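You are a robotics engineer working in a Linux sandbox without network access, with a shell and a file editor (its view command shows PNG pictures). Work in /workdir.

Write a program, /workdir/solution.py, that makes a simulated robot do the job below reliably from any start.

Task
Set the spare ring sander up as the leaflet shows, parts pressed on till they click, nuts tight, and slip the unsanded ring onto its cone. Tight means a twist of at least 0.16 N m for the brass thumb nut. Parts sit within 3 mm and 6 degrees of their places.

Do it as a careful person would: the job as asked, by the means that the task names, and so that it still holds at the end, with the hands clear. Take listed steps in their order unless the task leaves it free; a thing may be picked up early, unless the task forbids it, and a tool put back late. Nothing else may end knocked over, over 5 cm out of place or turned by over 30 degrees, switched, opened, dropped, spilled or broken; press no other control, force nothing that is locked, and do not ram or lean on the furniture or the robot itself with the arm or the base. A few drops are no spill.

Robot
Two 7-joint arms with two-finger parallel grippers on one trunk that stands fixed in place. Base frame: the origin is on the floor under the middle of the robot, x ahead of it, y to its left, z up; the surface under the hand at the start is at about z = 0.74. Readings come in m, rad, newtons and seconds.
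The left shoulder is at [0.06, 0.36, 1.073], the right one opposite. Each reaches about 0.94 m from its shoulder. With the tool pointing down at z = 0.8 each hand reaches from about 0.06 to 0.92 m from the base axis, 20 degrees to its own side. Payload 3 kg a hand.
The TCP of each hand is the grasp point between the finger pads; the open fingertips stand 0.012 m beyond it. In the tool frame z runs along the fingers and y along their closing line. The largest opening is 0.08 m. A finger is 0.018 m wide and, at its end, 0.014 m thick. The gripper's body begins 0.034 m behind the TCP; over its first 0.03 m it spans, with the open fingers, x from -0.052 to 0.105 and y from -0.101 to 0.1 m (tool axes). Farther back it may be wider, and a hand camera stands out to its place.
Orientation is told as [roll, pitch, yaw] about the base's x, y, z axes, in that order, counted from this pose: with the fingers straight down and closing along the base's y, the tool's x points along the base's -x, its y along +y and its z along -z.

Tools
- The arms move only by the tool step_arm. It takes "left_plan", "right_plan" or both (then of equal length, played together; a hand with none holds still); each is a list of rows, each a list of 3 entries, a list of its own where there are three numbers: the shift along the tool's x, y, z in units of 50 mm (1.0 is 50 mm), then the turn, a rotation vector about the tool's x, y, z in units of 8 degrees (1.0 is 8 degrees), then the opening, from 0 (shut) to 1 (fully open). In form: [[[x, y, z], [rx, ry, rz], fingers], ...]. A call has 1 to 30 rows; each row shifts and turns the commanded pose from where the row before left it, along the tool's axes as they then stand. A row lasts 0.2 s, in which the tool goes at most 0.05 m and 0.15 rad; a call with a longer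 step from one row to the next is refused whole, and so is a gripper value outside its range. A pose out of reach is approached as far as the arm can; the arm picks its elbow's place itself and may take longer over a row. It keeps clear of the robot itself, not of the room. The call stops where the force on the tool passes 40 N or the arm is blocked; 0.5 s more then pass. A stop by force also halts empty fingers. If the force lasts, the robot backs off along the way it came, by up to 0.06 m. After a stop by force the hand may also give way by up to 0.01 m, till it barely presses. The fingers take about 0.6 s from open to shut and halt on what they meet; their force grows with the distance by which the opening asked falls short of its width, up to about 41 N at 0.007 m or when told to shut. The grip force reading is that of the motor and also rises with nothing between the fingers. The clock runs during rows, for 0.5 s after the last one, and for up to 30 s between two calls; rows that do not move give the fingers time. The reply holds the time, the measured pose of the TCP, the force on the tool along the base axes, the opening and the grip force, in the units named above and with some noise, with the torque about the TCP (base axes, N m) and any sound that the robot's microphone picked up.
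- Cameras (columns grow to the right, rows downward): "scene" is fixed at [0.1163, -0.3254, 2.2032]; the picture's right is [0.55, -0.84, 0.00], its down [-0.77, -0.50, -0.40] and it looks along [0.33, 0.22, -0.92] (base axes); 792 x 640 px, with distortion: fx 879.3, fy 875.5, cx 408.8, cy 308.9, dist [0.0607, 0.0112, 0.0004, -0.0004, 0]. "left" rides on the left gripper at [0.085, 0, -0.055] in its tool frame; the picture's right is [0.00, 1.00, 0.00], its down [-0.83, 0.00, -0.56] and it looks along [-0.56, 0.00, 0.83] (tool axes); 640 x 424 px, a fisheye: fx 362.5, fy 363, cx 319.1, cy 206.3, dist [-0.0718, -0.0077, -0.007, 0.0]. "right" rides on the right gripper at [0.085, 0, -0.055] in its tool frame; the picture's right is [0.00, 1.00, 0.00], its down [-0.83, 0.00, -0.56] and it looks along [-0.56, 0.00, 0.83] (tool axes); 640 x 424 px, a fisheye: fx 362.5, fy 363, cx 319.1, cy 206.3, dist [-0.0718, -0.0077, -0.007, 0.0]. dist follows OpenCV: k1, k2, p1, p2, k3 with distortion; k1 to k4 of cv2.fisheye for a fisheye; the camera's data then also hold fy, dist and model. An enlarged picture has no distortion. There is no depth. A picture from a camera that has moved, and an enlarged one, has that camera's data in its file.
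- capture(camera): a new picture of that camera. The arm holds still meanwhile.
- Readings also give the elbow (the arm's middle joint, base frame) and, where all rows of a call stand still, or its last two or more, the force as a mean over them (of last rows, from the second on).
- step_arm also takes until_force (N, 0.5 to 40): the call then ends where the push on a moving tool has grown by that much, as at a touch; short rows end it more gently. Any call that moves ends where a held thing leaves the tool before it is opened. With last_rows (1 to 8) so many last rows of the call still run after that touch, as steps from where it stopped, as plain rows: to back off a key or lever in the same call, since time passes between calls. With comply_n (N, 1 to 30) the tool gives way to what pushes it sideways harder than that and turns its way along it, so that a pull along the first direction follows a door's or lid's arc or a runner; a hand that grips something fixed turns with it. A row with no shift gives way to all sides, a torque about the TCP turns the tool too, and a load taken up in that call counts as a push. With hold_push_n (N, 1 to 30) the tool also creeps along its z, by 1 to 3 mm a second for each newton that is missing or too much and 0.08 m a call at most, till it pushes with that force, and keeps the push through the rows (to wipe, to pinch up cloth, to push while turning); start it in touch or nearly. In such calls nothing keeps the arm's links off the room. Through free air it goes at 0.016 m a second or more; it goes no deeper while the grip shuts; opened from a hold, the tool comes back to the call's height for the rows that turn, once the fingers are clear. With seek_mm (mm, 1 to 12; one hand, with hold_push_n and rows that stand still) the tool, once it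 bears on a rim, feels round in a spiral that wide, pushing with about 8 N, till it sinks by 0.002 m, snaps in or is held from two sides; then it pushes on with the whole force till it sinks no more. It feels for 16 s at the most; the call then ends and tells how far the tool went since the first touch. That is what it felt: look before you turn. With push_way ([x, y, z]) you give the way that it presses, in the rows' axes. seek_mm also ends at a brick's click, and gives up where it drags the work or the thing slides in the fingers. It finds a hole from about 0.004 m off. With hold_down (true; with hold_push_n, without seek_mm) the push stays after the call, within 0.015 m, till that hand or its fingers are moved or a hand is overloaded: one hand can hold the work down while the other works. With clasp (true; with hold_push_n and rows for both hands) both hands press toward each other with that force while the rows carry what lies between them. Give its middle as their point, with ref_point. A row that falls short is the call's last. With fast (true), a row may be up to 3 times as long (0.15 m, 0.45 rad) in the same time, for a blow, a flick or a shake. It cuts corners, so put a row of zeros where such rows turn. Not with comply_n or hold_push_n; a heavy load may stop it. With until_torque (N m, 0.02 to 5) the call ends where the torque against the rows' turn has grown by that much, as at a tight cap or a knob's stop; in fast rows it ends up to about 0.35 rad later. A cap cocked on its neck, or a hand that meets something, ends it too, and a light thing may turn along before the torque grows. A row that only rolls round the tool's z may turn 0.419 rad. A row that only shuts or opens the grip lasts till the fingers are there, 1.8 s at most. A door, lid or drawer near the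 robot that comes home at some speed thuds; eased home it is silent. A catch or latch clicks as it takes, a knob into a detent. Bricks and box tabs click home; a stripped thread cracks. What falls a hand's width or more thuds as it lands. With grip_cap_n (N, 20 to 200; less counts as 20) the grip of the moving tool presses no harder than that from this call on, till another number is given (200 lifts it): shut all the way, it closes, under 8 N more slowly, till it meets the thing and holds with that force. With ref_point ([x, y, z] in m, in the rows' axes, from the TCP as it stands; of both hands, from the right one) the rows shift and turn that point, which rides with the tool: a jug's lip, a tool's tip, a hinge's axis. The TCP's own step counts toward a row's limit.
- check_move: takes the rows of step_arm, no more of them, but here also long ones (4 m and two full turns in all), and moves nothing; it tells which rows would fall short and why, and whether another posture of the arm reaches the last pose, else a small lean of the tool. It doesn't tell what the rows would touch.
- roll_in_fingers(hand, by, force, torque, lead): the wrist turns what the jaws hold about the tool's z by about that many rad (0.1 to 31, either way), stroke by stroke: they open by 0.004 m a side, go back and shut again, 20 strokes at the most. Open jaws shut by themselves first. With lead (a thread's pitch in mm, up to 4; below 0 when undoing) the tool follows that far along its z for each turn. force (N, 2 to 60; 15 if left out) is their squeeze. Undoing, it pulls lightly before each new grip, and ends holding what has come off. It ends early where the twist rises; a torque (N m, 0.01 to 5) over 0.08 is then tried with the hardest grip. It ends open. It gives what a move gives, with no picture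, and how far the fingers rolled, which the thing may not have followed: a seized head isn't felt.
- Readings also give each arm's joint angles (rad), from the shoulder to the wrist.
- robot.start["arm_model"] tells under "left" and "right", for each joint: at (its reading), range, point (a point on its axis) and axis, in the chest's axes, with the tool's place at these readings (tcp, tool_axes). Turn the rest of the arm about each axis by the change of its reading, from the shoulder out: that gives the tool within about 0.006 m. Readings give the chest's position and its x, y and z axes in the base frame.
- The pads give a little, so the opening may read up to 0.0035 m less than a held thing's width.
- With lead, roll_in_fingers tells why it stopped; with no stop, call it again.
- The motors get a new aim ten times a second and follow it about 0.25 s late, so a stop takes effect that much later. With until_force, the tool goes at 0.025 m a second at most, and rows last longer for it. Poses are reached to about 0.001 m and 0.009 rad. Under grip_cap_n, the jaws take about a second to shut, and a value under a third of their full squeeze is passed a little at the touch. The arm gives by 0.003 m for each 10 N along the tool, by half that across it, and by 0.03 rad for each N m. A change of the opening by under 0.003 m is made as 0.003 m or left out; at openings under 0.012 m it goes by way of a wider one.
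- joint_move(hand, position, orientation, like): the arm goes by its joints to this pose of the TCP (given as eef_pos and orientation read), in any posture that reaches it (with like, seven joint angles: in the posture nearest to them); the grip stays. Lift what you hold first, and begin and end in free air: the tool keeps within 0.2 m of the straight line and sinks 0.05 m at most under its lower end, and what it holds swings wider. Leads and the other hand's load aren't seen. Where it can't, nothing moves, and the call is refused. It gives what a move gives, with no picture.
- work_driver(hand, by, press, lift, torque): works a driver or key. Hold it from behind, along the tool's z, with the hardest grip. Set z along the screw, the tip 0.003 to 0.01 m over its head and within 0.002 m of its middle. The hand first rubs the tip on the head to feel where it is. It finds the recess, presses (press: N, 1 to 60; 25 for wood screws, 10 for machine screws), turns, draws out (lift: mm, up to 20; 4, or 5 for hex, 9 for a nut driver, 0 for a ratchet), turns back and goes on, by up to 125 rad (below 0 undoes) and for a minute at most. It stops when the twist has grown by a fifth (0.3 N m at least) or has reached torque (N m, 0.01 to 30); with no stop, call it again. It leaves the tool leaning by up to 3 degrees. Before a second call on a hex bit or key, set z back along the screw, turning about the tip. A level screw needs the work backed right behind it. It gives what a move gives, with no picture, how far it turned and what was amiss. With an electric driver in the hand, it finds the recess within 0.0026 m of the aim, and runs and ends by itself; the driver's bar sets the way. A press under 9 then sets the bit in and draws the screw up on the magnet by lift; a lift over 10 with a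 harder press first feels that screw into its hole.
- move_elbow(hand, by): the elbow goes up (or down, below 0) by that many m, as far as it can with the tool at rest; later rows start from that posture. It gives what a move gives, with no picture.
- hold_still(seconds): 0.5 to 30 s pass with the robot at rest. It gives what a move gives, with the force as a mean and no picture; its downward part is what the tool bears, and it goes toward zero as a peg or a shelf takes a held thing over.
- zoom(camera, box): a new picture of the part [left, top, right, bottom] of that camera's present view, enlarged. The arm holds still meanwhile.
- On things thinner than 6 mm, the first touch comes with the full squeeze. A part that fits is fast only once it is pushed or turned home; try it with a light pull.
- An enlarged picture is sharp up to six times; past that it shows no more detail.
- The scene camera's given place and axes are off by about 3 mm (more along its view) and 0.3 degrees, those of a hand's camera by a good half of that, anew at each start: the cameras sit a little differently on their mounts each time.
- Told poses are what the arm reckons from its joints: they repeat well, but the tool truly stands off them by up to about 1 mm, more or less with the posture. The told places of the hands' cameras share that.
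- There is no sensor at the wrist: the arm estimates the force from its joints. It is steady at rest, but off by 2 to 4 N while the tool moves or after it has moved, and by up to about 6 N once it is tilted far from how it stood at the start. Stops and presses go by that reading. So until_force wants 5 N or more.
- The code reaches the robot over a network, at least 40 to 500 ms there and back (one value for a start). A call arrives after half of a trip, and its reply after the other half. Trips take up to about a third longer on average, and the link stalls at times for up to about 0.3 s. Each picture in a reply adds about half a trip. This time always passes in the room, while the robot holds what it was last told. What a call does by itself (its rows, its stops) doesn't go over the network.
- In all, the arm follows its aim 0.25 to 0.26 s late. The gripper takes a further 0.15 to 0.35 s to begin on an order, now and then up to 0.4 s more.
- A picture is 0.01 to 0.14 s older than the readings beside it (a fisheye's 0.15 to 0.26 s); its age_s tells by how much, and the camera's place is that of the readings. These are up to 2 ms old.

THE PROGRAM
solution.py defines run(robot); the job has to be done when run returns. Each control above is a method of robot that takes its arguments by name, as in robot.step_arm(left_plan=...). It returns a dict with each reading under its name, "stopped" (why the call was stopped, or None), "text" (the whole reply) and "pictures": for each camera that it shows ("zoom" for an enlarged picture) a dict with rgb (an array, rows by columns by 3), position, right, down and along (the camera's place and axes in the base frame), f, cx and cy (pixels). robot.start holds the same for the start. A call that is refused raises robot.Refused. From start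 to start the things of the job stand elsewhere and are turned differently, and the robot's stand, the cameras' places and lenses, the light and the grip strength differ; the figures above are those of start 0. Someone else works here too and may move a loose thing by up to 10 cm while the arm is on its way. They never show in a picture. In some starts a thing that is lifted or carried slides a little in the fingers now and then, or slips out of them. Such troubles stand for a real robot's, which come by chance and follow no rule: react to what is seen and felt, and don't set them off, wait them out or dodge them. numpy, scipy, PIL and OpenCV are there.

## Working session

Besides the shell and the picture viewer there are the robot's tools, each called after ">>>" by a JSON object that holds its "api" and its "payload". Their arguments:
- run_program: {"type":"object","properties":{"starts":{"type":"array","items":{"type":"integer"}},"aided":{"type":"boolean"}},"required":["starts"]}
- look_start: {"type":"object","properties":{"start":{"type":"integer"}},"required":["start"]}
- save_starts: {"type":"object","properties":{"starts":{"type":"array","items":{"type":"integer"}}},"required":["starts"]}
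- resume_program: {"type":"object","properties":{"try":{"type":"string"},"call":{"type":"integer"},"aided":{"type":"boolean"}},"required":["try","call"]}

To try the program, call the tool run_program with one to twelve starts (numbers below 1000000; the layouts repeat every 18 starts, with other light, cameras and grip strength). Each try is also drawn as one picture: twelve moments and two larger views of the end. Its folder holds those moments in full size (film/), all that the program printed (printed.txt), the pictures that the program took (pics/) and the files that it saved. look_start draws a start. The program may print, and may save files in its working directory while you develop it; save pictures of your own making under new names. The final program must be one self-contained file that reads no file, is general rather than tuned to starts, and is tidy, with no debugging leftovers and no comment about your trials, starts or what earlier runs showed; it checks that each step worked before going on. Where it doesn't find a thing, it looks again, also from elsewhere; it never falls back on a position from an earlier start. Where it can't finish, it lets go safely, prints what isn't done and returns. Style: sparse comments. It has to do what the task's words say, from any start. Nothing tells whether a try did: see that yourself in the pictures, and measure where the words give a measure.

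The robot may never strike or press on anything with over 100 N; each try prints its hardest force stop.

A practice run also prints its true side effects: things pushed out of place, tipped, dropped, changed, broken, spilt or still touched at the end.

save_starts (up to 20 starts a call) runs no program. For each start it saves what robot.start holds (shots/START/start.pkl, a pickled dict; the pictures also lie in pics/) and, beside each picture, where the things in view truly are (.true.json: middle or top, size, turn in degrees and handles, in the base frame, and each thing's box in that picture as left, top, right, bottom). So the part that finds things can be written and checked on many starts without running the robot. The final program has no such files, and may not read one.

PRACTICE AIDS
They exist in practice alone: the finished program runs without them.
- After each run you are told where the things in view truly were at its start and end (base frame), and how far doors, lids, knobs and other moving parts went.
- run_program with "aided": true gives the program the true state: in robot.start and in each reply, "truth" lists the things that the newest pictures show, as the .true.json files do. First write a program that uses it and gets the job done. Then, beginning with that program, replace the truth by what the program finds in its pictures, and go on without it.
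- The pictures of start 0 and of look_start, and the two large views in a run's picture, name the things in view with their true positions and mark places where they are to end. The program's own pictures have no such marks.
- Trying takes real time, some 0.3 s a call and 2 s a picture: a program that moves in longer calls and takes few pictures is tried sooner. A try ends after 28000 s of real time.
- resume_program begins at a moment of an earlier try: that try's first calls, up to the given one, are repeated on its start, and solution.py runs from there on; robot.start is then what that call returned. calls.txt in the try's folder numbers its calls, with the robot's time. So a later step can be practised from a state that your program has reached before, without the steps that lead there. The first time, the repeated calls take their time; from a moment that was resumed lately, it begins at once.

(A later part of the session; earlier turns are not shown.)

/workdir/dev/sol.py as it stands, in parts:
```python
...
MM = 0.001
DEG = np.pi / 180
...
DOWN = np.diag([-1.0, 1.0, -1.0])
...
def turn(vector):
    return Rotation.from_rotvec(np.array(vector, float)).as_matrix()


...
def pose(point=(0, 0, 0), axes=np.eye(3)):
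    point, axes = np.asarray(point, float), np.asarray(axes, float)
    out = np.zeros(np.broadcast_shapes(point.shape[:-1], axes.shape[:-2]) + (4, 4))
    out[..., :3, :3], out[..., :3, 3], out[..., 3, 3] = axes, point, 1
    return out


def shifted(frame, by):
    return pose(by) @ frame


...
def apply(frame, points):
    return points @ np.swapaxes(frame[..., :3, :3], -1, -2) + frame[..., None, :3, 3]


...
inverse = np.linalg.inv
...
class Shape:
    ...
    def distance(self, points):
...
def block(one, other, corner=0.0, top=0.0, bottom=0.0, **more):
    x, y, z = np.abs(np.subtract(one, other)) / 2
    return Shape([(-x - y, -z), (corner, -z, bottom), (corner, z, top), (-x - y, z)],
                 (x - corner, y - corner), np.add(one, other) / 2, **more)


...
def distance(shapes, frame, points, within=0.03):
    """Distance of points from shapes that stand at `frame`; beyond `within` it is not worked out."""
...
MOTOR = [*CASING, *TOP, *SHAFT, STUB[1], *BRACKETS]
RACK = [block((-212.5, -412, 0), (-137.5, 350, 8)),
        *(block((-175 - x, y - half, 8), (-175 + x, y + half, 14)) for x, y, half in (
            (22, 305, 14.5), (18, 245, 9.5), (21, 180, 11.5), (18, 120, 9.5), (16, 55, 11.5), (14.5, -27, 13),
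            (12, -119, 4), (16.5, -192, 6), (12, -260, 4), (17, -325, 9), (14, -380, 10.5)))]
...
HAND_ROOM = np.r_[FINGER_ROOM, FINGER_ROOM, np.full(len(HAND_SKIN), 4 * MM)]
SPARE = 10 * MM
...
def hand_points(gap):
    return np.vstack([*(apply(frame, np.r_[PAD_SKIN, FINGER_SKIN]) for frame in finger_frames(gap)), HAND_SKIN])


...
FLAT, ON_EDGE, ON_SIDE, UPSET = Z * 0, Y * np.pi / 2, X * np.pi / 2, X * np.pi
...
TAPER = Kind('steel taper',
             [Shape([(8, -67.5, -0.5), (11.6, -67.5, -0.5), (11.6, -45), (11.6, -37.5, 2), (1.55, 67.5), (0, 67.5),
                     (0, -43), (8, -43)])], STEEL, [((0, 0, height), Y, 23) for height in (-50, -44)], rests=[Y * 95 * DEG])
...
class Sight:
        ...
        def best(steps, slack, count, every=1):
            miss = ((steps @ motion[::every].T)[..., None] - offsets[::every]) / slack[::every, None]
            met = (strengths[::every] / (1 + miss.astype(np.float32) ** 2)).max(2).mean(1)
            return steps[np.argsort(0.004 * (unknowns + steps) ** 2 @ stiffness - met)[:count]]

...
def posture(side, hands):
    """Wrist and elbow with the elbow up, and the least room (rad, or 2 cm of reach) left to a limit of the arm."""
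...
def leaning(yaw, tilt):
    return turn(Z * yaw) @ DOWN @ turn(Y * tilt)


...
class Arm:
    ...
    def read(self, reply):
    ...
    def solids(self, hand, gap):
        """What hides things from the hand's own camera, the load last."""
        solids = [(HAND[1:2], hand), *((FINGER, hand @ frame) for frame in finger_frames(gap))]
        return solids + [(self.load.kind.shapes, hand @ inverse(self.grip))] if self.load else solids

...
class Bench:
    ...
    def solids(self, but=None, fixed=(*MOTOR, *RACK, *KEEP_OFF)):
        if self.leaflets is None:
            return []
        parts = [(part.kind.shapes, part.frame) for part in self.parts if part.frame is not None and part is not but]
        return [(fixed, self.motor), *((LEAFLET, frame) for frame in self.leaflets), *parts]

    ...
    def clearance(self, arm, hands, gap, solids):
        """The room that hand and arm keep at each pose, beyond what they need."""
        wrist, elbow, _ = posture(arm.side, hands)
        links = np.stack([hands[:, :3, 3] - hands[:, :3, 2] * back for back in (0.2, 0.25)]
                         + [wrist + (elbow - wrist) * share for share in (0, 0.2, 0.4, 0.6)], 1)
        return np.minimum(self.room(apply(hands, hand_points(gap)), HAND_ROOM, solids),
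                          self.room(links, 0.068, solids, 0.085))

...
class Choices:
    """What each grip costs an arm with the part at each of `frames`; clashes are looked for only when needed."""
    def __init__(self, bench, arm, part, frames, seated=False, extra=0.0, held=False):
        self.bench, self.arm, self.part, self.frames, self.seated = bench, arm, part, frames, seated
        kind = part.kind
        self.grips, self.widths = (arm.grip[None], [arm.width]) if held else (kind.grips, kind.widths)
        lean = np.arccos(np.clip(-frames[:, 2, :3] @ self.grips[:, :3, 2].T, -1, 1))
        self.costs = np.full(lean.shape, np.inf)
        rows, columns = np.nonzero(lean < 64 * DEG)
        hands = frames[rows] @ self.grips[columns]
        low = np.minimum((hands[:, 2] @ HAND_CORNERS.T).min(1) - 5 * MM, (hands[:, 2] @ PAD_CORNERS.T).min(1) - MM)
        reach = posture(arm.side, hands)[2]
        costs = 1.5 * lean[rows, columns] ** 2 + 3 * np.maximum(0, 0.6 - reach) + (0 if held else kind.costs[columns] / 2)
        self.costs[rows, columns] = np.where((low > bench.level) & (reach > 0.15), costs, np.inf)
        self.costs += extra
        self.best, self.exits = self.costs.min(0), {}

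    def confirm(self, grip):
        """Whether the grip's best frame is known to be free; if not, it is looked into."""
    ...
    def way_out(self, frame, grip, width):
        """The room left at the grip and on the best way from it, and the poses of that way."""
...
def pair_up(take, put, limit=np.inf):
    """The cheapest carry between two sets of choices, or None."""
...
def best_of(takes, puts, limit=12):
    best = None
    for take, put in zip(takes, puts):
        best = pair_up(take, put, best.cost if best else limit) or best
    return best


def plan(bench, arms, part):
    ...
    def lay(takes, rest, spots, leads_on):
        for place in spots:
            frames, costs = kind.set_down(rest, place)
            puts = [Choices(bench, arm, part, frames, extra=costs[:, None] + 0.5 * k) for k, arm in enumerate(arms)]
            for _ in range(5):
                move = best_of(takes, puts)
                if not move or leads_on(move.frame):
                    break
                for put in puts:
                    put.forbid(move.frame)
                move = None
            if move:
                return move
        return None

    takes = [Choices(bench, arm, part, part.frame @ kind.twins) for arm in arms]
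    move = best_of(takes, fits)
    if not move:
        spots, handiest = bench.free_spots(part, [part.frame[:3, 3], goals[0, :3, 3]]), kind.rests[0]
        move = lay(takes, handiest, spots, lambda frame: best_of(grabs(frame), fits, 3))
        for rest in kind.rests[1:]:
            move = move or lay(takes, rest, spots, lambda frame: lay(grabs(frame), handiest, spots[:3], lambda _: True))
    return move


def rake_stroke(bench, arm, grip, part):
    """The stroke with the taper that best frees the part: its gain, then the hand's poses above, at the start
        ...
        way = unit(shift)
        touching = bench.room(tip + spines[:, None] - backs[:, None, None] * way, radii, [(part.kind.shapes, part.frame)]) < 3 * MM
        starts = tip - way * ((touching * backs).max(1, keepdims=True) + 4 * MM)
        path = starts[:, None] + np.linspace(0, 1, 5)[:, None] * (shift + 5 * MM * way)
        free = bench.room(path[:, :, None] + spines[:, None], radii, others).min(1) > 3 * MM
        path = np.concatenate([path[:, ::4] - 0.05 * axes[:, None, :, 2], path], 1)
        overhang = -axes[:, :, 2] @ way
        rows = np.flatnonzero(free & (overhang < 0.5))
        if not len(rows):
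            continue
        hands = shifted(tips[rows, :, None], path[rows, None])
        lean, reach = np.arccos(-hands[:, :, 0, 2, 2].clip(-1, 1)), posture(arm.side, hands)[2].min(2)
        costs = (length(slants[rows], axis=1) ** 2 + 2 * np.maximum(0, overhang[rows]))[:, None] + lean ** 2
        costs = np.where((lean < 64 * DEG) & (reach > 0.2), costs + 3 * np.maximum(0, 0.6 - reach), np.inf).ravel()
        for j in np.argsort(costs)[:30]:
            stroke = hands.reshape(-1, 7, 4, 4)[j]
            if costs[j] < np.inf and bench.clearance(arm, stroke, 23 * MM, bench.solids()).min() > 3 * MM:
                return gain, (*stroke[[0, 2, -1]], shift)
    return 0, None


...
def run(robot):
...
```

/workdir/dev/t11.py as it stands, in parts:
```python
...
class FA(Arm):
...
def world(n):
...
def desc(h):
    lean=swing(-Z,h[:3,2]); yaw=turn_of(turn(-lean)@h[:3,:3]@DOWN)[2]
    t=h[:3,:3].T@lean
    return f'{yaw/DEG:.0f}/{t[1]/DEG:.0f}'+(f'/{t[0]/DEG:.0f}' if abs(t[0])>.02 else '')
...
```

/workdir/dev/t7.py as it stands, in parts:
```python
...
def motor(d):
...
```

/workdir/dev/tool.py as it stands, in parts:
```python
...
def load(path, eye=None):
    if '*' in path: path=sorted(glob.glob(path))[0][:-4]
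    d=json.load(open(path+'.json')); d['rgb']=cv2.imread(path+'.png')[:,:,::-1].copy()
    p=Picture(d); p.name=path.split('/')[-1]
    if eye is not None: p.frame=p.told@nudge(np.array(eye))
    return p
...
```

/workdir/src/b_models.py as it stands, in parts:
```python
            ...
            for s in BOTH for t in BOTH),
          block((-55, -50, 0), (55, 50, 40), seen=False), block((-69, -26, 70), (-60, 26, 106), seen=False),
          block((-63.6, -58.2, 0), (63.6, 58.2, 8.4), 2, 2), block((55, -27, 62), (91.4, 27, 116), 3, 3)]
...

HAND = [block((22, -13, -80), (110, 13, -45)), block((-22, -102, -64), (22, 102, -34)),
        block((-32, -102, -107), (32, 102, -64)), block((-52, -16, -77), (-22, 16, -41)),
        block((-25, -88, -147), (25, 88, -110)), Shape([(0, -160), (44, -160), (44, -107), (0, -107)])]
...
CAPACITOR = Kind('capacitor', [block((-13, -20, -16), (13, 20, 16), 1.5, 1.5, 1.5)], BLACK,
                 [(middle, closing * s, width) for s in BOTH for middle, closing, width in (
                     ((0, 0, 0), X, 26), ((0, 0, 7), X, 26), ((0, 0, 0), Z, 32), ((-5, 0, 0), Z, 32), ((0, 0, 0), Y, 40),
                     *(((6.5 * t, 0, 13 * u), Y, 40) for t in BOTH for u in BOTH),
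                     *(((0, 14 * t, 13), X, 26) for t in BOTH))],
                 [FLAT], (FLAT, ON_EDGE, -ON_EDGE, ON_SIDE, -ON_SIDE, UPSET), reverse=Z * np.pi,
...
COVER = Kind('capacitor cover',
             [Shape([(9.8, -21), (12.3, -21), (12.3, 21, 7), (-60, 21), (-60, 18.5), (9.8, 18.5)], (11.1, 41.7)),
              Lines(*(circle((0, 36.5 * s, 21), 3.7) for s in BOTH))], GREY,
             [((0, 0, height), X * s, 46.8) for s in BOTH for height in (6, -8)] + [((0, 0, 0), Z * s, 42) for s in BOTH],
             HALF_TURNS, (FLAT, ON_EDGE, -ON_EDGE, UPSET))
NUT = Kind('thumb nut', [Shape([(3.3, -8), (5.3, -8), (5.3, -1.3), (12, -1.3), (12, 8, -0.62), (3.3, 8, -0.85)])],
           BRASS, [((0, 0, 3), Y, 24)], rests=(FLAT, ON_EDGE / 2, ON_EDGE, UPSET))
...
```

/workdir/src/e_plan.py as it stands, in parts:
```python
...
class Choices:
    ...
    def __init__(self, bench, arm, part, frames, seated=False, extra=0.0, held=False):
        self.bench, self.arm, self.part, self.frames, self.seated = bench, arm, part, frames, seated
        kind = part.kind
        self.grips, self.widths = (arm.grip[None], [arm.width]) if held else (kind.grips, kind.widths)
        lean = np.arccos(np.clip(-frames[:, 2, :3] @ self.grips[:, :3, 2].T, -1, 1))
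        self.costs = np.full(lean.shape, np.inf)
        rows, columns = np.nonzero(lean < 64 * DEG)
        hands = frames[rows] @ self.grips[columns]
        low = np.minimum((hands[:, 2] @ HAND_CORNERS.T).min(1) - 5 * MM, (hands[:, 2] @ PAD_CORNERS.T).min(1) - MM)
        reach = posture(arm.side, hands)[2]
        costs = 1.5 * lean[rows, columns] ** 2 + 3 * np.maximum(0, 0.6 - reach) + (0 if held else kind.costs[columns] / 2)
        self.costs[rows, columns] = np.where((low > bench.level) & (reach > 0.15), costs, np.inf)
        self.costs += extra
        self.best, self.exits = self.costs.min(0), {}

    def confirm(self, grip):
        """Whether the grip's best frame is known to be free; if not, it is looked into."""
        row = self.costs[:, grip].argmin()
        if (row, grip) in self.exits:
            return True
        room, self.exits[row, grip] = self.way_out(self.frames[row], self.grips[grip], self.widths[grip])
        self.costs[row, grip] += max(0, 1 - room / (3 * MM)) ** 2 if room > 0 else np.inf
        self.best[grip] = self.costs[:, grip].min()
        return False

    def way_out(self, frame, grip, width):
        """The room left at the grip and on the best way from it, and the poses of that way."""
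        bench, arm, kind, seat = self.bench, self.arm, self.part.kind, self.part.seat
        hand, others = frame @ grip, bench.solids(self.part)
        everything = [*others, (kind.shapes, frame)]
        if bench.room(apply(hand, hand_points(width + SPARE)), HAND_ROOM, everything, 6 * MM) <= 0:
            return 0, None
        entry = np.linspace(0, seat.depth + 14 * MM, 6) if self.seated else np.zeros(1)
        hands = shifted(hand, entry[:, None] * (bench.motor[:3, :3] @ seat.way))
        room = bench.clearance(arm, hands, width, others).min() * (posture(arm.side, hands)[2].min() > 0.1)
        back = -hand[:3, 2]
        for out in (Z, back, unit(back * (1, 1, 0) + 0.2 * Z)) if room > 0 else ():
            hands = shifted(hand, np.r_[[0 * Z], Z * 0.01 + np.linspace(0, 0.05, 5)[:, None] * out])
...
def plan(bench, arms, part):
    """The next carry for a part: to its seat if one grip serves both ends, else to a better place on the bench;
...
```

View /tmp/m.png

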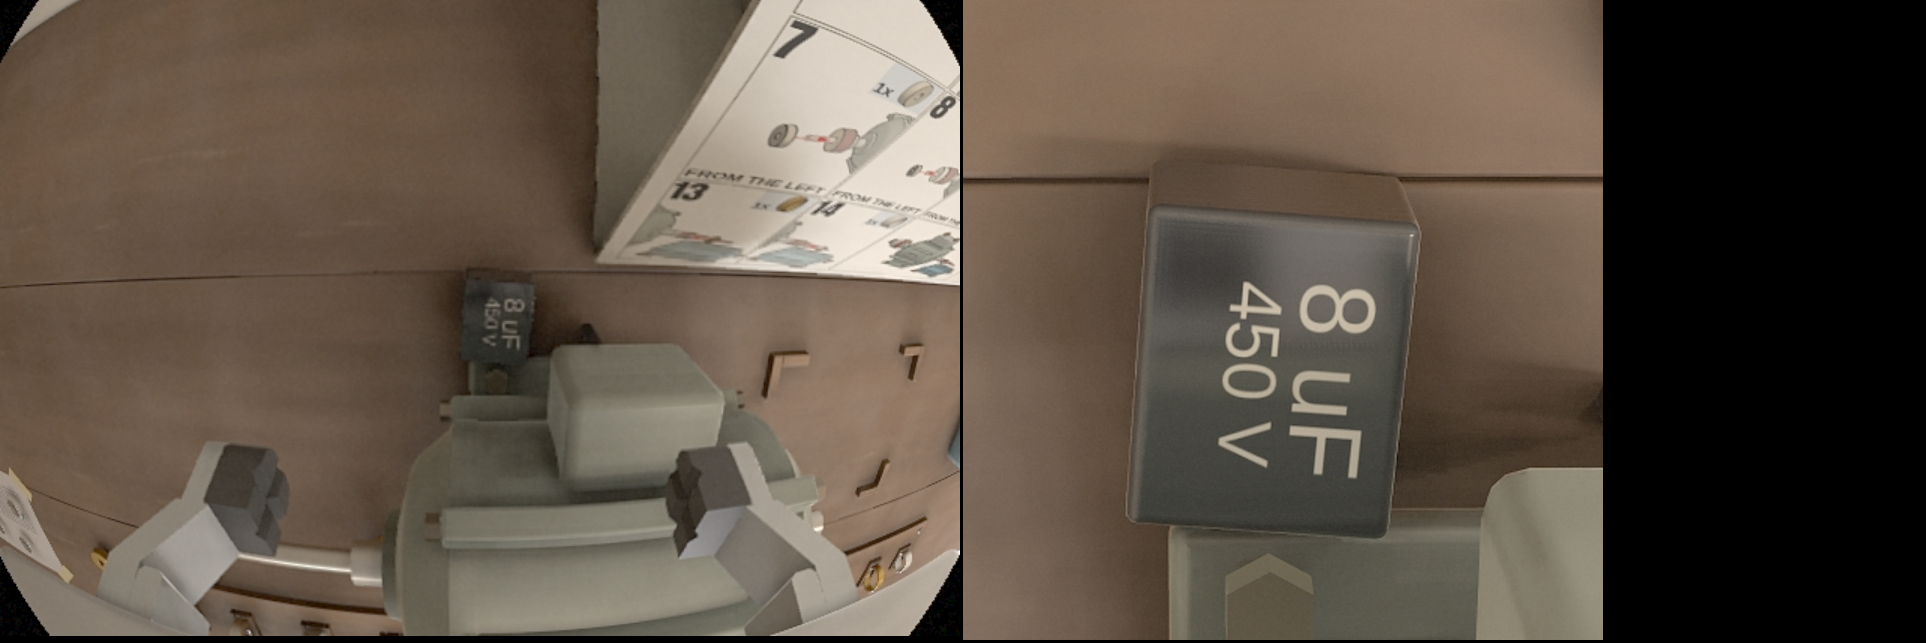

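```bash
cat /tmp/a.txt | cut -c1-700 | tail -2
```

```text
2 82s capacitor: TROUBLE no rake [54s] | cover: L-107/-20>-90/-20(0.4) | nut: RAKE L-90/-20 -0/28s42@[-80. 161.]v1.1 L-42/-0>0/-0(0.0) [27s] | nut: L91/-0>0/-0(0.0) | pan: R77/-0>90/-0(0.5)
8 178s capacitor: RAKE L-90/-20 -141/44/-15s28@[ 11. 164.]v2.5 -111/44/-15s28@[-65. 188.]v1.1 L-32/-10>180/-10@[-34.11.](0.1) L-90/50>-150/-30@[-34.11.](1.9) L-60/30>90/30(1.3) [175s] | cover: L-39/-20>-90/-20(0.8) | nut: L-155/-0>0/-0(0.0) | nut: L-15/10>-150/10(0.1) | pan: R24/-0>90/-0(0.5)
```

```bash
cd /workdir/dev; pkill -f t11.py; cat > t33.py <<'EOF'
from t11 import *
d=pickle.load(open('/workdir/shots/2/start.pkl','rb')); m=d['arm_model']['left']
print([j['range'] for j in (m['joints'] if 'joints' in m else [])], list(m.keys()))
for n in (2,10,14,8,9,11,15):
    b=world(n); t=b.parts[10]
    for side in (1,-1):
        print(n,side,[round(float(posture(side,pose(t.frame[:3,3]+Y*.05,leaning(90*DEG,k*DEG)))[2]),2) for k in (0,20,35,45,55)])
b=world(2); t=b.parts[10]; a=FA(-1)
c=Choices(b,a,t,t.frame@TAPER.twins); ang=np.round(np.arccos(TAPER.grips[:,2,2])/DEG)
for A in range(25,95,5):
    idx=np.flatnonzero(ang==A); ok=[]
    for g in idx:
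        while np.isfinite(c.best[g]) and not c.confirm(g): pass
        if np.isfinite(c.best[g]): ok.append((round(c.best[g],2),round(TAPER.costs[g],2)))
    print(A,len(idx),sorted(ok)[:3])
EOF
python t33.py
```

```text
[] ['at', 'range', 'point', 'axis', 'slides', 'tcp', 'tool_axes']
2 1 [-0.04, 0.67, 0.78, 0.6, 0.48]
2 -1 [1.36, 1.71, 0.51, -0.83, -2.18]
10 1 [-0.17, 0.45, 0.8, 0.56, 0.39]
10 -1 [1.01, 1.64, 1.5, 1.43, 1.27]
14 1 [-0.21, 0.51, 0.65, 0.42, 0.28]
14 -1 [0.79, 1.63, 1.5, 1.44, 1.38]
8 1 [-0.1, 0.56, 0.78, 0.57, 0.43]
8 -1 [1.17, 1.68, 1.54, 0.88, -0.36]
9 1 [-0.15, 0.52, 0.64, 0.45, 0.33]
9 -1 [0.94, 1.67, 1.55, 1.49, 1.18]
11 1 [-0.04, 0.67, 0.78, 0.6, 0.48]
11 -1 [1.36, 1.71, 0.51, -0.83, -2.18]
15 1 [-0.21, 0.51, 0.65, 0.42, 0.28]
15 -1 [0.79, 1.63, 1.5, 1.44, 1.38]
25 76 []
30 76 []
35 76 []
40 72 []
45 72 []
50 72 []
55 76 []
60 76 []
65 76 []
70 76 []
75 78 []
80 80 []
85 80 []
90 80 []
```

```bash
cd /workdir/dev; cat > t33.py <<'EOF'
from t11 import *
d=pickle.load(open('/workdir/shots/2/start.pkl','rb')); print(d['arm_model']['left']['range'])
b=world(int(sys.argv[1])); t=b.parts[10]; a=FA(int(sys.argv[2]))
c=Choices(b,a,t,t.frame@TAPER.twins); ang=np.round(np.arccos(TAPER.grips[:,2,2])/DEG)
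def why(hand,width):
    pts=apply(hand,hand_points(width+SPARE)); out=[]
    named=[(f'M{k}',[s],b.motor) for k,s in enumerate(MOTOR)]+[(f'R{k}',[s],b.motor) for k,s in enumerate(RACK)]+[(p.kind.name,p.kind.shapes,p.frame) for p in b.parts if p.frame is not None]
    for nm,sh,T in named:
        r=distance(sh,T,pts)-HAND_ROOM; k=r.argmin()
        if r[k]<0.001: out.append((nm,round(r[k]*1000,1),np.round(hand_points(width+SPARE)[k]*1000).tolist()))
    return out
for A in range(35,95,10):
    idx=np.flatnonzero(ang==A); res=[]
    for g in idx:
        for r in np.flatnonzero(np.isfinite(c.costs[:,g])):
            h=c.frames[r]@c.grips[g]; room=b.room(apply(h,hand_points(c.widths[g]+SPARE)),HAND_ROOM,b.solids(),.006)
            res.append((room,r,g))
    res.sort(reverse=True)
    for room,r,g in res[:2]:
        h=c.frames[r]@c.grips[g]; print(A,round(room*1000,1),desc(h),round(TAPER.costs[g],2),why(h,c.widths[g]),c.way_out(c.frames[r],c.grips[g],c.widths[g])[0])
EOF
python t33.py 2 1
```

```text
[[-2.86234, 2.86234], [-1.72788, 1.72788], [-2.86234, 2.86234], [0.10472, 3.03687], [-2.86234, 2.86234], [-0.57596, 3.12414], [-3.64774, 2.07694]]
35 -5.7 90/55 0.12 [('M6', np.float64(-0.0), [16.0, -102.0, -64.0]), ('R0', np.float64(-5.7), [-52.0, 8.0, -41.0]), ('R5', np.float64(-4.9), [-52.0, 8.0, -53.0]), ('R6', np.float64(1.0), [-7.0, -16.0, 12.0]), ('locking collar', np.float64(-5.7), [-52.0, 8.0, -53.0])] 0
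35 -5.8 90/55 0.23 [('M6', np.float64(-0.0), [16.0, -102.0, -64.0]), ('R0', np.float64(-4.8), [-52.0, 8.0, -41.0]), ('R5', np.float64(-3.9), [-52.0, 8.0, -53.0]), ('R6', np.float64(1.0), [-7.0, -16.0, 12.0]), ('locking collar', np.float64(-5.8), [-52.0, 8.0, -65.0])] 0
45 -0.0 90/45 0.79 [('M6', np.float64(-0.0), [-5.0, -102.0, -64.0])] 0
45 -0.0 90/45 0.32 [('M6', np.float64(-0.0), [5.0, -102.0, -64.0]), ('locking collar', np.float64(0.4), [-52.0, 8.0, -65.0])] 0
55 -0.0 90/35 1.26 [('M6', np.float64(-0.0), [-5.0, -102.0, -64.0])] 0
55 -0.0 90/35 0.67 [('M6', np.float64(-0.0), [-5.0, -102.0, -64.0])] 0
65 -0.0 -90/-25 0.05 [('M6', np.float64(-0.0), [16.0, 102.0, -64.0]), ('R6', np.float64(1.0), [4.0, 16.0, 12.0])] 0
65 -0.0 -90/-25 0.01 [('M6', np.float64(-0.0), [16.0, 102.0, -64.0]), ('R0', np.float64(0.7), [9.0, 18.0, 12.0]), ('R6', np.float64(1.0), [0.0, 16.0, 12.0])] 0
75 -0.0 -90/-15 0.17 [('M6', np.float64(-0.0), [16.0, 102.0, -64.0]), ('R6', np.float64(1.0), [7.0, 16.0, 12.0])] 0
75 -0.0 -90/-15 0.05 [('M6', np.float64(-0.0), [16.0, 102.0, -64.0]), ('R6', np.float64(1.0), [4.0, 16.0, 12.0])] 0
85 0.0 -90/-5 0.4 [('M6', np.float64(0.0), [16.0, 102.0, -64.0])] 6.245004513516506e-17
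85 0.0 -90/-5 0.15 [('M6', np.float64(0.0), [16.0, 102.0, -64.0])] 0
```

```bash
cd /workdir && python - <<'EOF'
def sub(old,new,cnt=1):
    global s
    assert s.count(old)==cnt,(s.count(old),old)
    s=s.replace(old,new)
p='src/b_models.py'; s=open(p).read()
sub('block((-69, -26, 70)','block((-68.5, -26, 70)')
sub('''block((-22, -102, -64), (22, 102, -34)),
        block((-32, -102, -107), (32, 102, -64))''','''block((-22, -101, -64), (22, 101, -34)),
        block((-32, -101, -107), (32, 101, -64))''')
open(p,'w').write(s)
p='src/e_plan.py'; s=open(p).read()
sub('''        self.best[grip] = self.costs[:, grip].min()
        return False
''','''        self.best[grip] = self.costs[:, grip].min()
        if len(self.exits) == 25:
            self.sift()
        return False

    def sift(self):
        """Strikes out at one go the grips in which a few points of the hand clash already."""
        solids = self.bench.solids(self.part)
        for points, room in self.samples():
            rows, columns = np.nonzero(np.isfinite(self.costs))
            hands = self.frames[rows] @ self.grips[columns]
            clash = self.bench.room(apply(hands, points(columns)), room, solids, 5 * MM) <= 0
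            self.costs[rows[clash], columns[clash]] = np.inf
        self.best = self.costs.min(0)
''')
sub('''        for points, room in self.samples():
            rows, columns = np.nonzero(np.isfinite(self.costs))
            hands = self.frames[rows] @ self.grips[columns]
            clash = self.bench.room(apply(hands, points(columns)), room, solids, 5 * MM) <= 0
''','''        spread = np.sign(hand_points(0.1)[:, 1] - hand_points(0)[:, 1])[:, None] * Y / 2
        for some in (np.s_[::60], np.s_[7::17]):
            rows, columns = np.nonzero(np.isfinite(self.costs))
            points = hand_points(SPARE)[some] + self.widths[columns, None, None] * spread[some]
            clash = self.bench.room(apply(self.frames[rows] @ self.grips[columns], points), HAND_ROOM[some], solids, 5 * MM) <= 0
''')
sub("(arm.grip[None], [arm.width]) if held","(arm.grip[None], np.array([arm.width])) if held")
open(p,'w').write(s)
EOF
cd dev; cat > t34.py <<'EOF'
from t11 import *
import cProfile,pstats
print(len(hand_points(0)),len(CAPACITOR.grips),len(COVER.grips),len(NUT.grips))
b=world(int(sys.argv[1])); arms=[FA(1),FA(-1)]
cProfile.run('m=plan(b,arms,b.parts[int(sys.argv[2])])','/tmp/prof'); print(m)
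pstats.Stats('/tmp/prof').sort_stats('cumtime').print_stats(14)
EOF
python t34.py 8 0 | cut -c1-130 | grep -v '^$'
```

```text
939 26396 7420 1440
None
Mon Dec 28 15:23:54 2026    /tmp/prof
         125165 function calls in 24.761 seconds
   Ordered by: cumulative time
   List reduced from 111 to 14 due to restriction <14>
   ncalls  tottime  percall  cumtime  percall filename:lineno(function)
        1    0.000    0.000   24.761   24.761 {built-in method builtins.exec}
        1    0.000    0.000   24.761   24.761 <string>:1(<module>)
        1    0.000    0.000   24.761   24.761 /workdir/dev/sol.py:1072(plan)
        6    0.085    0.014   24.695    4.116 /workdir/dev/sol.py:1085(lay)
      100    2.786    0.028   24.525    0.245 /workdir/dev/sol.py:979(__init__)
      100    8.914    0.089   19.469    0.195 /workdir/dev/sol.py:635(posture)
     9814    9.902    0.001    9.902    0.001 {method 'reduce' of 'numpy.ufunc' objects}
     1100    0.793    0.001    4.542    0.004 /workdir/dev/sol.py:45(unit)
      900    0.004    0.000    2.693    0.003 {method 'sum' of 'numpy.ndarray' objects}
     2541    0.003    0.000    1.980    0.001 {method 'min' of 'numpy.ndarray' objects}
```

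```bash
cd /workdir && python - <<'EOF'
def sub(old,new,cnt=1):
    global s
    assert s.count(old)==cnt,(s.count(old),old)
    s=s.replace(old,new)
p='src/e_plan.py'; s=open(p).read()
sub('''        self.costs = np.full(lean.shape, np.inf)
        rows, columns = np.nonzero(lean < 64 * DEG)
''','''        self.costs = np.full(lean.shape, np.inf)
        rows, columns = np.nonzero((lean < 64 * DEG) & np.isfinite(extra))
''')
sub('''            puts = [Choices(bench, arm, part, frames, extra=costs[:, None] + 0.5 * k) for k, arm in enumerate(arms)]
''','''            puts = [Choices(bench, take.arm, part, frames, extra=costs[:, None] + np.where(take.best < np.inf, 0.5 * k, np.inf))
                    for k, take in enumerate(takes)]
''')
sub('''    move = best_of(takes, fits)
    if not move:
''','''    move = best_of(takes, fits)
    if not move and best_of(takes, takes, 20):
''')
open(p,'w').write(s)
EOF
cd dev; for a in "2 0" "11 0" "6 0"; do python t34.py $a | cut -c1-130 | grep -v '^$' | grep "Move\|None\|seconds\|sol.py" | head -9; done
```

```text
None
         41738 function calls in 0.139 seconds
        1    0.000    0.000    0.139    0.139 /workdir/dev/sol.py:1072(plan)
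        2    0.000    0.000    0.097    0.049 /workdir/dev/sol.py:1065(best_of)
        4    0.000    0.000    0.097    0.024 /workdir/dev/sol.py:1054(pair_up)
       25    0.000    0.000    0.097    0.004 /workdir/dev/sol.py:994(confirm)
       27    0.001    0.000    0.093    0.003 /workdir/dev/sol.py:863(room)
      430    0.014    0.000    0.093    0.000 /workdir/dev/sol.py:191(distance)
       25    0.000    0.000    0.089    0.004 /workdir/dev/sol.py:1017(way_out)
None
         167474 function calls in 0.475 seconds
        1    0.000    0.000    0.474    0.474 /workdir/dev/sol.py:1072(plan)
        2    0.000    0.000    0.432    0.216 /workdir/dev/sol.py:1065(best_of)
        4    0.001    0.000    0.432    0.108 /workdir/dev/sol.py:1054(pair_up)
      171    0.001    0.000    0.430    0.003 /workdir/dev/sol.py:994(confirm)
      173    0.005    0.000    0.410    0.002 /workdir/dev/sol.py:863(room)
     2766    0.063    0.000    0.405    0.000 /workdir/dev/sol.py:191(distance)
      171    0.001    0.000    0.364    0.002 /workdir/dev/sol.py:1017(way_out)
<sol.Move object at 0x7f7dcb8befd0>
         2270979 function calls (2270977 primitive calls) in 7.585 seconds
        1    0.002    0.002    7.584    7.584 /workdir/dev/sol.py:1072(plan)
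       17    0.000    0.000    7.228    0.425 /workdir/dev/sol.py:1065(best_of)
       34    0.016    0.000    7.228    0.213 /workdir/dev/sol.py:1054(pair_up)
     1810    0.008    0.000    7.207    0.004 /workdir/dev/sol.py:994(confirm)
      4/2    0.014    0.004    7.157    3.578 /workdir/dev/sol.py:1085(lay)
     2119    0.072    0.000    6.702    0.003 /workdir/dev/sol.py:863(room)
    33499    1.324    0.000    6.642    0.000 /workdir/dev/sol.py:191(distance)
```

```bash
cd /workdir/dev; (LOOSE=1 timeout 550 python t11.py 2 8 9 10 > /tmp/a.txt 2>&1 &) ; sleep 3; LOOSE=1 timeout 550 python t11.py 11 14 15 6 > /tmp/b.txt 2>&1; sleep 20; cat /tmp/a.txt /tmp/b.txt
```

```text
2 15s capacitor: TROUBLE no rake [6s] | cover: L-107/-20>-90/-20(0.4) | nut: RAKE L90/35 -96/-47/-14s14@[-80. 161.]v1.3 L-42/-0>0/-0(0.0) [7s] | nut: L91/-0>0/-0(0.0) | pan: R77/-0>90/-0(0.5)
8 42s capacitor: RAKE L90/35 -60/-55s0@[ 11. 164.]v2.8 30/-27s28@[-65. 188.]v1.3 L-32/-10>180/-10@[-34.11.](0.1) L-90/50>-150/-30@[-34.11.](1.9) L-60/30>90/30(1.3) [39s] | cover: L-39/-20>-90/-20(0.8) | nut: L-155/-0>0/-0(0.0) | nut: L-15/10>-150/10(0.1) | pan: R24/-0>90/-0(0.5)
9 14s capacitor: L-72/-20>-60/60@[-10.44.](4.3) L30/-0>-90/-0(0.0) | cover: L-71/-0>-90/-0(0.0) | nut: L-18/15>-150/15(0.2) | nut: RAKE L90/35 -45/-50/32s28@[ 93. 157.]v1.6 L-158/-0>0/-0(0.0) [12s] | pan: R15/-0>90/-0(0.5)
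10 20s capacitor: TROUBLE no rake [10s] | cover: L41/-10>-90/-10(0.1) | nut: L91/40>-150/40(1.8) | nut: RAKE L90/35 -15/-50/-32s28@[-119. -114.]v1.5 L165/15>165/15(0.2) [5s] | pan: R-7/-0>90/-0(0.5)
11 24s capacitor: RAKE L90/35 43/-3/24s56@[-55. 138.]v1.4 L161/25>120/35@[-7.14.](2.6) L-60/-25>30/55@[-34.2.](2.3) L-60/30>90/30(1.0) [21s] | cover: L-5/-0>-90/-0(0.0) | nut: L0/15>-150/15(0.2) | nut: L-85/-0>0/-0(0.0) | pan: R-19/0>-0/0(0.5)
14 16s capacitor: L-28/-20>-90/60@[-4.41.](3.7) L-0/-0>-90/-0(0.0) | cover: RAKE L90/35 -66/-47/-14s14@[ 88. 144.]v1.4 -60/-41s14@[  8. 140.]v1.6 60/1s56@[-72. 135.]v1.2 -130/-16/-20s42@[-76. 215.]v1.3 L-72/-0>-90/-0(0.0) [14s] | nut: L-173/-0>0/-0(0.0) | nut: L-49/15>-150/15(0.2) | pan: R65/-0>90/-0(0.5)
15 21s capacitor: L-105/50>-120/-30@[-28.44.](2.8) L-30/35>90/35(1.3) [6s] | cover: L-68/-0>-90/-0(0.0) | nut: L-126/-0>0/-0(0.0) | nut: RAKE L90/35 -57/-43/8s14@[ 88. 196.]v1.4 L-137/-0>0/-0(0.0) [13s] | pan: R100/-0>90/-0(0.5)
6 20s capacitor: L-3/10>-60/10@[-34.8.](0.1) L-150/50>-150/-30@[-34.8.](2.7) L-60/30>90/30(1.3) [18s] | cover: L-16/-15>-90/-15(1.5) | nut: L0/10>-150/10(0.1) | nut: L47/5>165/5(0.0) | pan: R77/-0>90/-0(0.5)
```

```bash
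cd /workdir/dev; cat > t35.py <<'EOF'
from t11 import *
import sol, inspect
src=inspect.getsource(sol.rake_stroke)
src=src.replace("        if not len(rows):\n","        print(np.round(shift[:2]*1000),round(gain*1000),'free',free.sum(),'rows',len(rows),end=' ')\n        if not len(rows):\n            print()\n")
src=src.replace("        for j in np.argsort(costs)[:30]:","        print('reach',np.isfinite(costs).sum(), round(reach[lean<1.1].max(),2), [round(1000*bench.clearance(arm, hands.reshape(-1, 7, 4, 4)[j], 23 * MM, bench.solids()).min()) for j in np.argsort(costs)[:min(12,np.isfinite(costs).sum())]])\n        for j in np.argsort(costs)[:30]:")
exec(src,sol.__dict__)
b=world(int(sys.argv[1])); a=FA(1); p=b.parts[0]; print((p.frame-b.motor)[:3,3]*1000, b.leaflets[0][:3,3]-b.motor[:3,3]); print(np.round(p.frame[:3,:3],2))
taper=b.parts[10]; take=Choices(b,a,taper,taper.frame@TAPER.twins,extra=float(sys.argv[2])*(1-TAPER.grips[:,2,2])); m=pair_up(take,take); print(desc(m.source[0]))
print(sol.rake_stroke(b,a,m.grip,p)[0])
EOF
python t35.py 2 6 | head -50; python t35.py 10 6 | head -40
```

```text
[92. 48. 13.] [ 0.11 -0.25  0.  ]
[[ 0.   -1.    0.08]
 [ 0.    0.08  1.  ]
 [-1.    0.    0.  ]]
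90/35
[-14.  79.] 69 free 19 rows 15 reach 12 0.78 [-29, -64, -24, -66, -52, -38, -17, -67, -68, -20, -10, -67]
[ 6. 80.] 67 free 18 rows 14 reach 11 0.62 [-65, -30, -54, -24, -52, -38, -66, -51, -14, -14, -68]
[-13.  69.] 59 free 19 rows 15 reach 12 0.78 [-29, -64, -24, -65, -53, -38, -17, -67, -68, -20, -10, -69]
[ 6. 70.] 57 free 18 rows 14 reach 11 0.64 [-65, -30, -54, -24, -52, -67, -38, -51, -14, -14, -68]
[27. 75.] 56 free 14 rows 8 reach 2 0.72 [-56, -12]
[-11.  59.] 49 free 19 rows 15 reach 12 0.78 [-29, -64, -53, -24, -64, -69, -38, -17, -68, -20, -10, -68]
[23. 66.] 48 free 14 rows 8 reach 2 0.72 [-56, -12]
[ 5. 60.] 47 free 18 rows 14 reach 11 0.66 [-65, -30, -54, -24, -67, -52, -38, -51, -14, -14, -69]
[20. 57.] 41 free 14 rows 8 reach 2 0.72 [-56, -12]
[-9. 49.] 39 free 19 rows 15 reach 11 0.78 [-29, -64, -52, -24, -66, -69, -69, -38, -17, -20, -10]
[ 4. 50.] 38 free 18 rows 14 reach 10 0.69 [-65, -30, -54, -24, -67, -52, -38, -51, -14, -14]
[17. 47.] 34 free 14 rows 8 reach 3 0.72 [-56, -52, -12]
[45. 66.] 33 free 7 rows 4 reach 2 0.69 [-56, -11]
[ 3. 40.] 31 free 18 rows 14 reach 10 0.71 [-65, -30, -66, -54, -24, -52, -38, -51, -14, -14]
[-7. 39.] 30 free 19 rows 15 reach 11 0.78 [-29, -64, -53, -24, -66, -68, -68, -38, -17, -20, -10]
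[40. 58.] 29 free 7 rows 4 reach 2 0.69 [-56, -11]
[13. 38.] 28 free 14 rows 8 reach 3 0.72 [-56, -52, -12]
[34. 49.] 25 free 7 rows 4 reach 3 0.69 [-56, -11, -52]
[ 2. 30.] 23 free 18 rows 14 reach 10 0.74 [-65, -30, -67, -54, -24, -52, -38, -51, -14, -14]
[-5. 30.] 22 free 19 rows 15 reach 11 0.78 [-29, -64, -53, -24, -69, -65, -68, -38, -17, -20, -10]
[10. 28.] 21 free 14 rows 8 reach 3 0.72 [-56, -52, -12]
[28. 41.] 21 free 7 rows 4 reach 2 0.69 [-56, -11]
[23. 33.] 17 free 7 rows 4 reach 2 0.69 [-55, -11]
[ 2. 20.] 16 free 18 rows 14 reach 11 0.75 [-65, -67, -30, -54, -24, -52, -38, -65, -51, -14, -14]
[-4. 20.] 16 free 19 rows 15 reach 12 0.78 [-29, -64, -68, -52, -24, -63, -68, -38, -17, -67, -20, -10]
[61. 52.] 15 free 2 rows 1 reach 0 -6.13 []
[ 7. 19.] 15 free 14 rows 8 reach 3 0.72 [-56, -52, -12]
[72. 34.] 14 free 0 rows 0 
[17. 25.] 13 free 7 rows 4 reach 2 0.69 [-56, -11]
[53. 45.] 13 free 2 rows 1 reach 0 -5.87 []
[63. 30.] 11 free 0 rows 0 
[46. 39.] 11 free 2 rows 1 reach 0 -5.61 []
[ 1. 10.] 10 free 18 rows 14 reach 11 0.75 [-65, -67, -30, -54, -24, -52, -65, -38, -51, -14, -14]
[-2. 10.] 10 free 19 rows 15 reach 12 0.78 [-69, -29, -64, -51, -24, -61, -66, -67, -38, -17, -20, -10]
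[3. 9.] 10 free 14 rows 8 reach 4 0.72 [-52, -56, -17, -12]
[11. 16.] 9 free 7 rows 4 reach 2 0.69 [-56, -11]
[54. 26.] 9 free 0 rows 0 
[38. 32.] 9 free 2 rows 1 reach 0 -5.36 []
0
[86. 72. 13.] [ 0.09 -0.25  0.  ]
[[ 0.   -0.97  0.24]
 [ 0.    0.24  0.97]
 [-1.    0.    0.  ]]
90/35
[15. 58.] 52 free 21 rows 16 reach 14 0.67 [-60, -24, -57, -55, -13, -68, -18, -8, -27, -13, -46, -66]
[19. 78.] 52 free 21 rows 16 reach 13 0.67 [-60, -24, -57, -55, -13, -68, -18, -8, -13, -46, -65, -14]
[17. 68.] 52 free 21 rows 16 reach 14 0.67 [-60, -24, -57, -55, -13, -68, -18, -8, -13, -46, -27, -65]
[39. 70.] 51 free 14 rows 12 reach 8 0.48 [-54, -67, -13, -53, -15, -15, -5, -8]
[34. 61.] 51 free 14 rows 12 reach 9 0.61 [-54, -54, -66, -13, -15, -5, -42, -15, -8]
[-1. 60.] 50 free 21 rows 17 reach 12 0.66 [-25, -62, -12, -58, -55, -67, -10, -12, -19, -47, -14, -7]
[-1. 70.] 49 free 21 rows 17 reach 12 0.66 [-25, -62, -12, -55, -58, -67, -10, -12, -19, -47, -14, -7]
[-1. 80.] 49 free 21 rows 17 reach 12 0.66 [-25, -62, -12, -55, -58, -10, -67, -12, -19, -47, -14, -7]
[-1. 50.] 48 free 21 rows 17 reach 12 0.66 [-25, -62, -58, -12, -55, -67, -10, -19, -12, -47, -14, -7]
[12. 49.] 46 free 21 rows 16 reach 14 0.67 [-60, -24, -57, -55, -13, -67, -18, -27, -8, -13, -46, -65]
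[29. 52.] 45 free 14 rows 12 reach 9 0.64 [-54, -54, -65, -13, -5, -15, -42, -15, -8]
[-1. 40.] 38 free 21 rows 17 reach 14 0.67 [-25, -58, -62, -12, -55, -67, -10, -19, -12, -27, -66, -47]
[24. 44.] 37 free 14 rows 12 reach 9 0.64 [-54, -54, -67, -13, -42, -5, -15, -15, -8]
[-17.  58.] 36 free 26 rows 21 reach 9 0.63 [-26, -13, -60, -13, -67, -11, -14, -8, -27]
[10. 39.] 36 free 21 rows 16 reach 15 0.67 [-60, -24, -57, -27, -56, -13, -68, -18, -8, -13, -46, -66]
[-19.  67.] 35 free 26 rows 21 reach 9 0.62 [-26, -12, -10, -60, -11, -67, -14, -7, -27]
[-14.  48.] 34 free 26 rows 21 reach 9 0.64 [-26, -12, -60, -11, -66, -11, -14, -8, -27]
[-22.  77.] 34 free 26 rows 21 reach 9 0.61 [-26, -13, -11, -11, -60, -67, -14, -7, -27]
[56. 58.] 31 free 4 rows 4 reach 0 -0.01 []
[19. 35.] 29 free 14 rows 12 reach 9 0.64 [-54, -54, -42, -68, -13, -5, -15, -15, -9]
[49. 50.] 29 free 4 rows 4 reach 1 0.2 [-14]
[-1. 30.] 27 free 21 rows 17 reach 15 0.67 [-25, -58, -62, -12, -27, -55, -67, -10, -19, -12, -66, -58]
[-11.  38.] 27 free 26 rows 21 reach 9 0.65 [-26, -11, -60, -12, -67, -11, -14, -8, -27]
[ 7. 29.] 26 free 21 rows 16 reach 16 0.67 [-60, -24, -57, -27, -56, -13, -68, -18, -8, -13, -46, -65]
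[-31.  51.] 25 free 26 rows 22 reach 6 0.61 [-27, -13, -14, -8, -15, -10]
[42. 43.] 25 free 4 rows 4 reach 2 0.39 [-49, -14]
[-36.  60.] 24 free 26 rows 22 reach 6 0.59 [-27, -11, -14, -9, -15, -10]
[15. 26.] 22 free 14 rows 12 reach 9 0.64 [-54, -54, -42, -67, -13, -5, -15, -15, -9]
[35. 36.] 21 free 4 rows 4 reach 2 0.47 [-49, -14]
[-26.  43.] 20 free 26 rows 22 reach 6 0.63 [-27, -12, -14, -9, -15, -10]
[-8. 29.] 19 free 26 rows 21 reach 13 0.67 [-26, -27, -11, -60, -69, -11, -11, -19, -68, -60, -14, -8]
[-0. 20.] 17 free 21 rows 17 reach 15 0.68 [-58, -25, -27, -62, -12, -55, -67, -19, -10, -12, -58, -66]
[28. 29.] 17 free 4 rows 4 reach 2 0.47 [-49, -14]
[ 5. 19.] 16 free 21 rows 16 reach 16 0.68 [-60, -24, -57, -27, -55, -13, -68, -18, -8, -13, -46, -57]
[-21.  34.] 15 free 26 rows 22 reach 6 0.65 [-27, -13, -14, -8, -15, -10]
```

```bash
cd /workdir/dev; cat > t36.py <<'EOF'
from t11 import *
import sol
def search(b,a,p,grip,way,span,over=.5):
    middle=p.frame[:3,3]; others=b.solids(p); shift=way*span
    slants=np.array([FLAT,*(turn(Z*an*DEG)@X*s*DEG for an in range(0,360,15) for s in range(8,60,8))])
    axes=turn(slants)@DOWN
    tips=pose(-67.5*MM*axes[:,:,2],axes)[:,None]@TAPER.twins@grip
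    along,backs=np.arange(0,136,7.5)*MM,np.arange(0,130,3)*MM
    spines,radii=-axes[:,None,:,2]*along[:,None],np.minimum(1.6*MM+.096*along,11.6*MM)
    tip=np.r_[middle[:2],.74+HT]
    touching=b.room(tip+spines[:,None]-backs[:,None,None]*way,radii,[(p.kind.shapes,p.frame)])<3*MM
    starts=tip-way*((touching*backs).max(1,keepdims=True)+4*MM)
    path=starts[:,None]+np.linspace(0,1,3)[:,None]*(shift+5*MM*way)
    free=b.room(path[:,:,None]+spines[:,None],radii,others).min(1)
    overhang=-axes[:,:,2]@way
    rows=np.flatnonzero((free>2*MM)&(overhang<over))
    hands=shifted(tips[rows,:,None],path[rows,None]); reach=posture(1,hands)[2].min(2); lean=np.arccos(-hands[:,:,0,2,2])
    out=[]
    for i,j in zip(*np.nonzero((reach>.2)&(lean<1.15))):
        h=hands[i,j]; c=b.clearance(a,h,.023,b.solids()).min()
        pts=apply(h,hand_points(.023)); d=np.min([distance(s,f,pts) for s,f in b.solids()],0)-HAND_ROOM; k=d.min(0).argmin()
        out.append((round(c*1000,1),desc(h[0]),np.round(-axes[rows[i],:,2],2).tolist(),round(reach[i,j],2),round(free[rows[i]]*1000),np.round(hand_points(.023)[k]*1000).tolist()))
    return sorted(out,reverse=True)[:3]
HT=.016
for n in (2,10):
  b=world(n); a=FA(1); p=b.parts[0]
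  for ang in (35,45,55,-65):
    g=pose((0,0,-.05),turn(Y*-ang*DEG))@pose((-.004,0,-.008))
    print(n,ang,np.round(inverse(g)[:3,2],2))
    for o in search(b,a,p,g,p.frame[:3,2]*np.sign(p.frame[1,2]),.04): print('   ',o)
EOF
timeout 550 python t36.py
```

```text
2 35 [0.57 0.   0.82]
    (np.float64(4.5), '-22/-33/25', [0.2, 0.35, 0.91], np.float64(0.8), 8, [104.0, -13.0, -45.0])
    (np.float64(2.6), '-54/-51/19', [0.11, 0.39, 0.91], np.float64(0.34), 7, [16.0, -101.0, -34.0])
    (np.float64(1.2), '-25/-30/16', [0.19, 0.19, 0.96], np.float64(0.76), 4, [94.0, -13.0, -45.0])
2 45 [0.71 0.   0.71]
    (np.float64(2.4), '-31/-48/35', [0.26, 0.46, 0.85], np.float64(0.27), 8, [110.0, -9.0, -80.0])
    (np.float64(1.2), '-35/-48/26', [0.2, 0.35, 0.91], np.float64(0.81), 8, [22.0, -43.0, -34.0])
    (np.float64(0.0), '-52/-60/20', [0.11, 0.39, 0.91], np.float64(0.67), 7, [16.0, -101.0, -34.0])
2 55 [0.82 0.   0.57]
    (np.float64(4.2), '-32/-51/28', [0.29, 0.29, 0.91], np.float64(0.73), 8, [22.0, -53.0, -34.0])
    (np.float64(-3.3), '-37/-49/18', [0.24, 0.14, 0.96], np.float64(0.84), 5, [24.0, -101.0, -78.0])
    (np.float64(-4.5), '-38/-46/15', [0.27, 0.07, 0.96], np.float64(0.82), 5, [32.0, -93.0, -93.0])
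2 -65 [-0.91  0.    0.42]
    (np.float64(-2.5), '-175/34/-8', [0.51, 0.14, 0.85], np.float64(0.31), 8, [-52.0, -8.0, -65.0])
    (np.float64(-3.0), '149/55/-27', [0.35, 0.2, 0.91], np.float64(0.23), 8, [-32.0, 78.0, -64.0])
    (np.float64(-5.5), '-160/34/-8', [0.46, 0.26, 0.85], np.float64(0.48), 8, [-52.0, -8.0, -65.0])
10 35 [0.57 0.   0.82]
    (np.float64(12.0), '-8/-27/24', [0.2, 0.35, 0.91], np.float64(0.86), 8, [104.0, -13.0, -45.0])
    (np.float64(8.2), '-54/-51/19', [0.11, 0.39, 0.91], np.float64(0.3), 8, [104.0, -13.0, -62.0])
    (np.float64(7.2), '-73/-58/7', [0.0, 0.41, 0.91], np.float64(0.37), 8, [-9.0, -24.0, 12.0])
10 45 [0.71 0.   0.71]
    (np.float64(7.1), '-54/-52/16', [0.14, 0.24, 0.96], np.float64(0.43), 8, [16.0, -101.0, -34.0])
    (np.float64(7.0), '-52/-60/20', [0.11, 0.39, 0.91], np.float64(0.63), 8, [104.0, -13.0, -80.0])
    (np.float64(4.2), '-20/-36/25', [0.29, 0.29, 0.91], np.float64(0.51), 8, [110.0, 9.0, -45.0])
10 55 [0.82 0.   0.57]
    (np.float64(4.5), '-52/-62/17', [0.14, 0.24, 0.96], np.float64(0.59), 8, [22.0, -96.0, -34.0])
    (np.float64(2.4), '-52/-58/19', [0.19, 0.19, 0.96], np.float64(0.35), 8, [16.0, -101.0, -34.0])
    (np.float64(-1.7), '-20/-40/23', [0.35, 0.2, 0.91], np.float64(0.52), 8, [110.0, -9.0, -45.0])
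10 -65 [-0.91  0.    0.42]
    (np.float64(1.9), '-179/44/-30', [0.37, 0.37, 0.85], np.float64(0.22), 8, [-22.0, 43.0, -44.0])
    (np.float64(-4.1), '175/46/-19', [0.35, 0.2, 0.91], np.float64(0.46), 8, [-32.0, 78.0, -107.0])
    (np.float64(-6.2), '-171/36/-16', [0.46, 0.26, 0.85], np.float64(0.42), 8, [-52.0, 8.0, -53.0])
```

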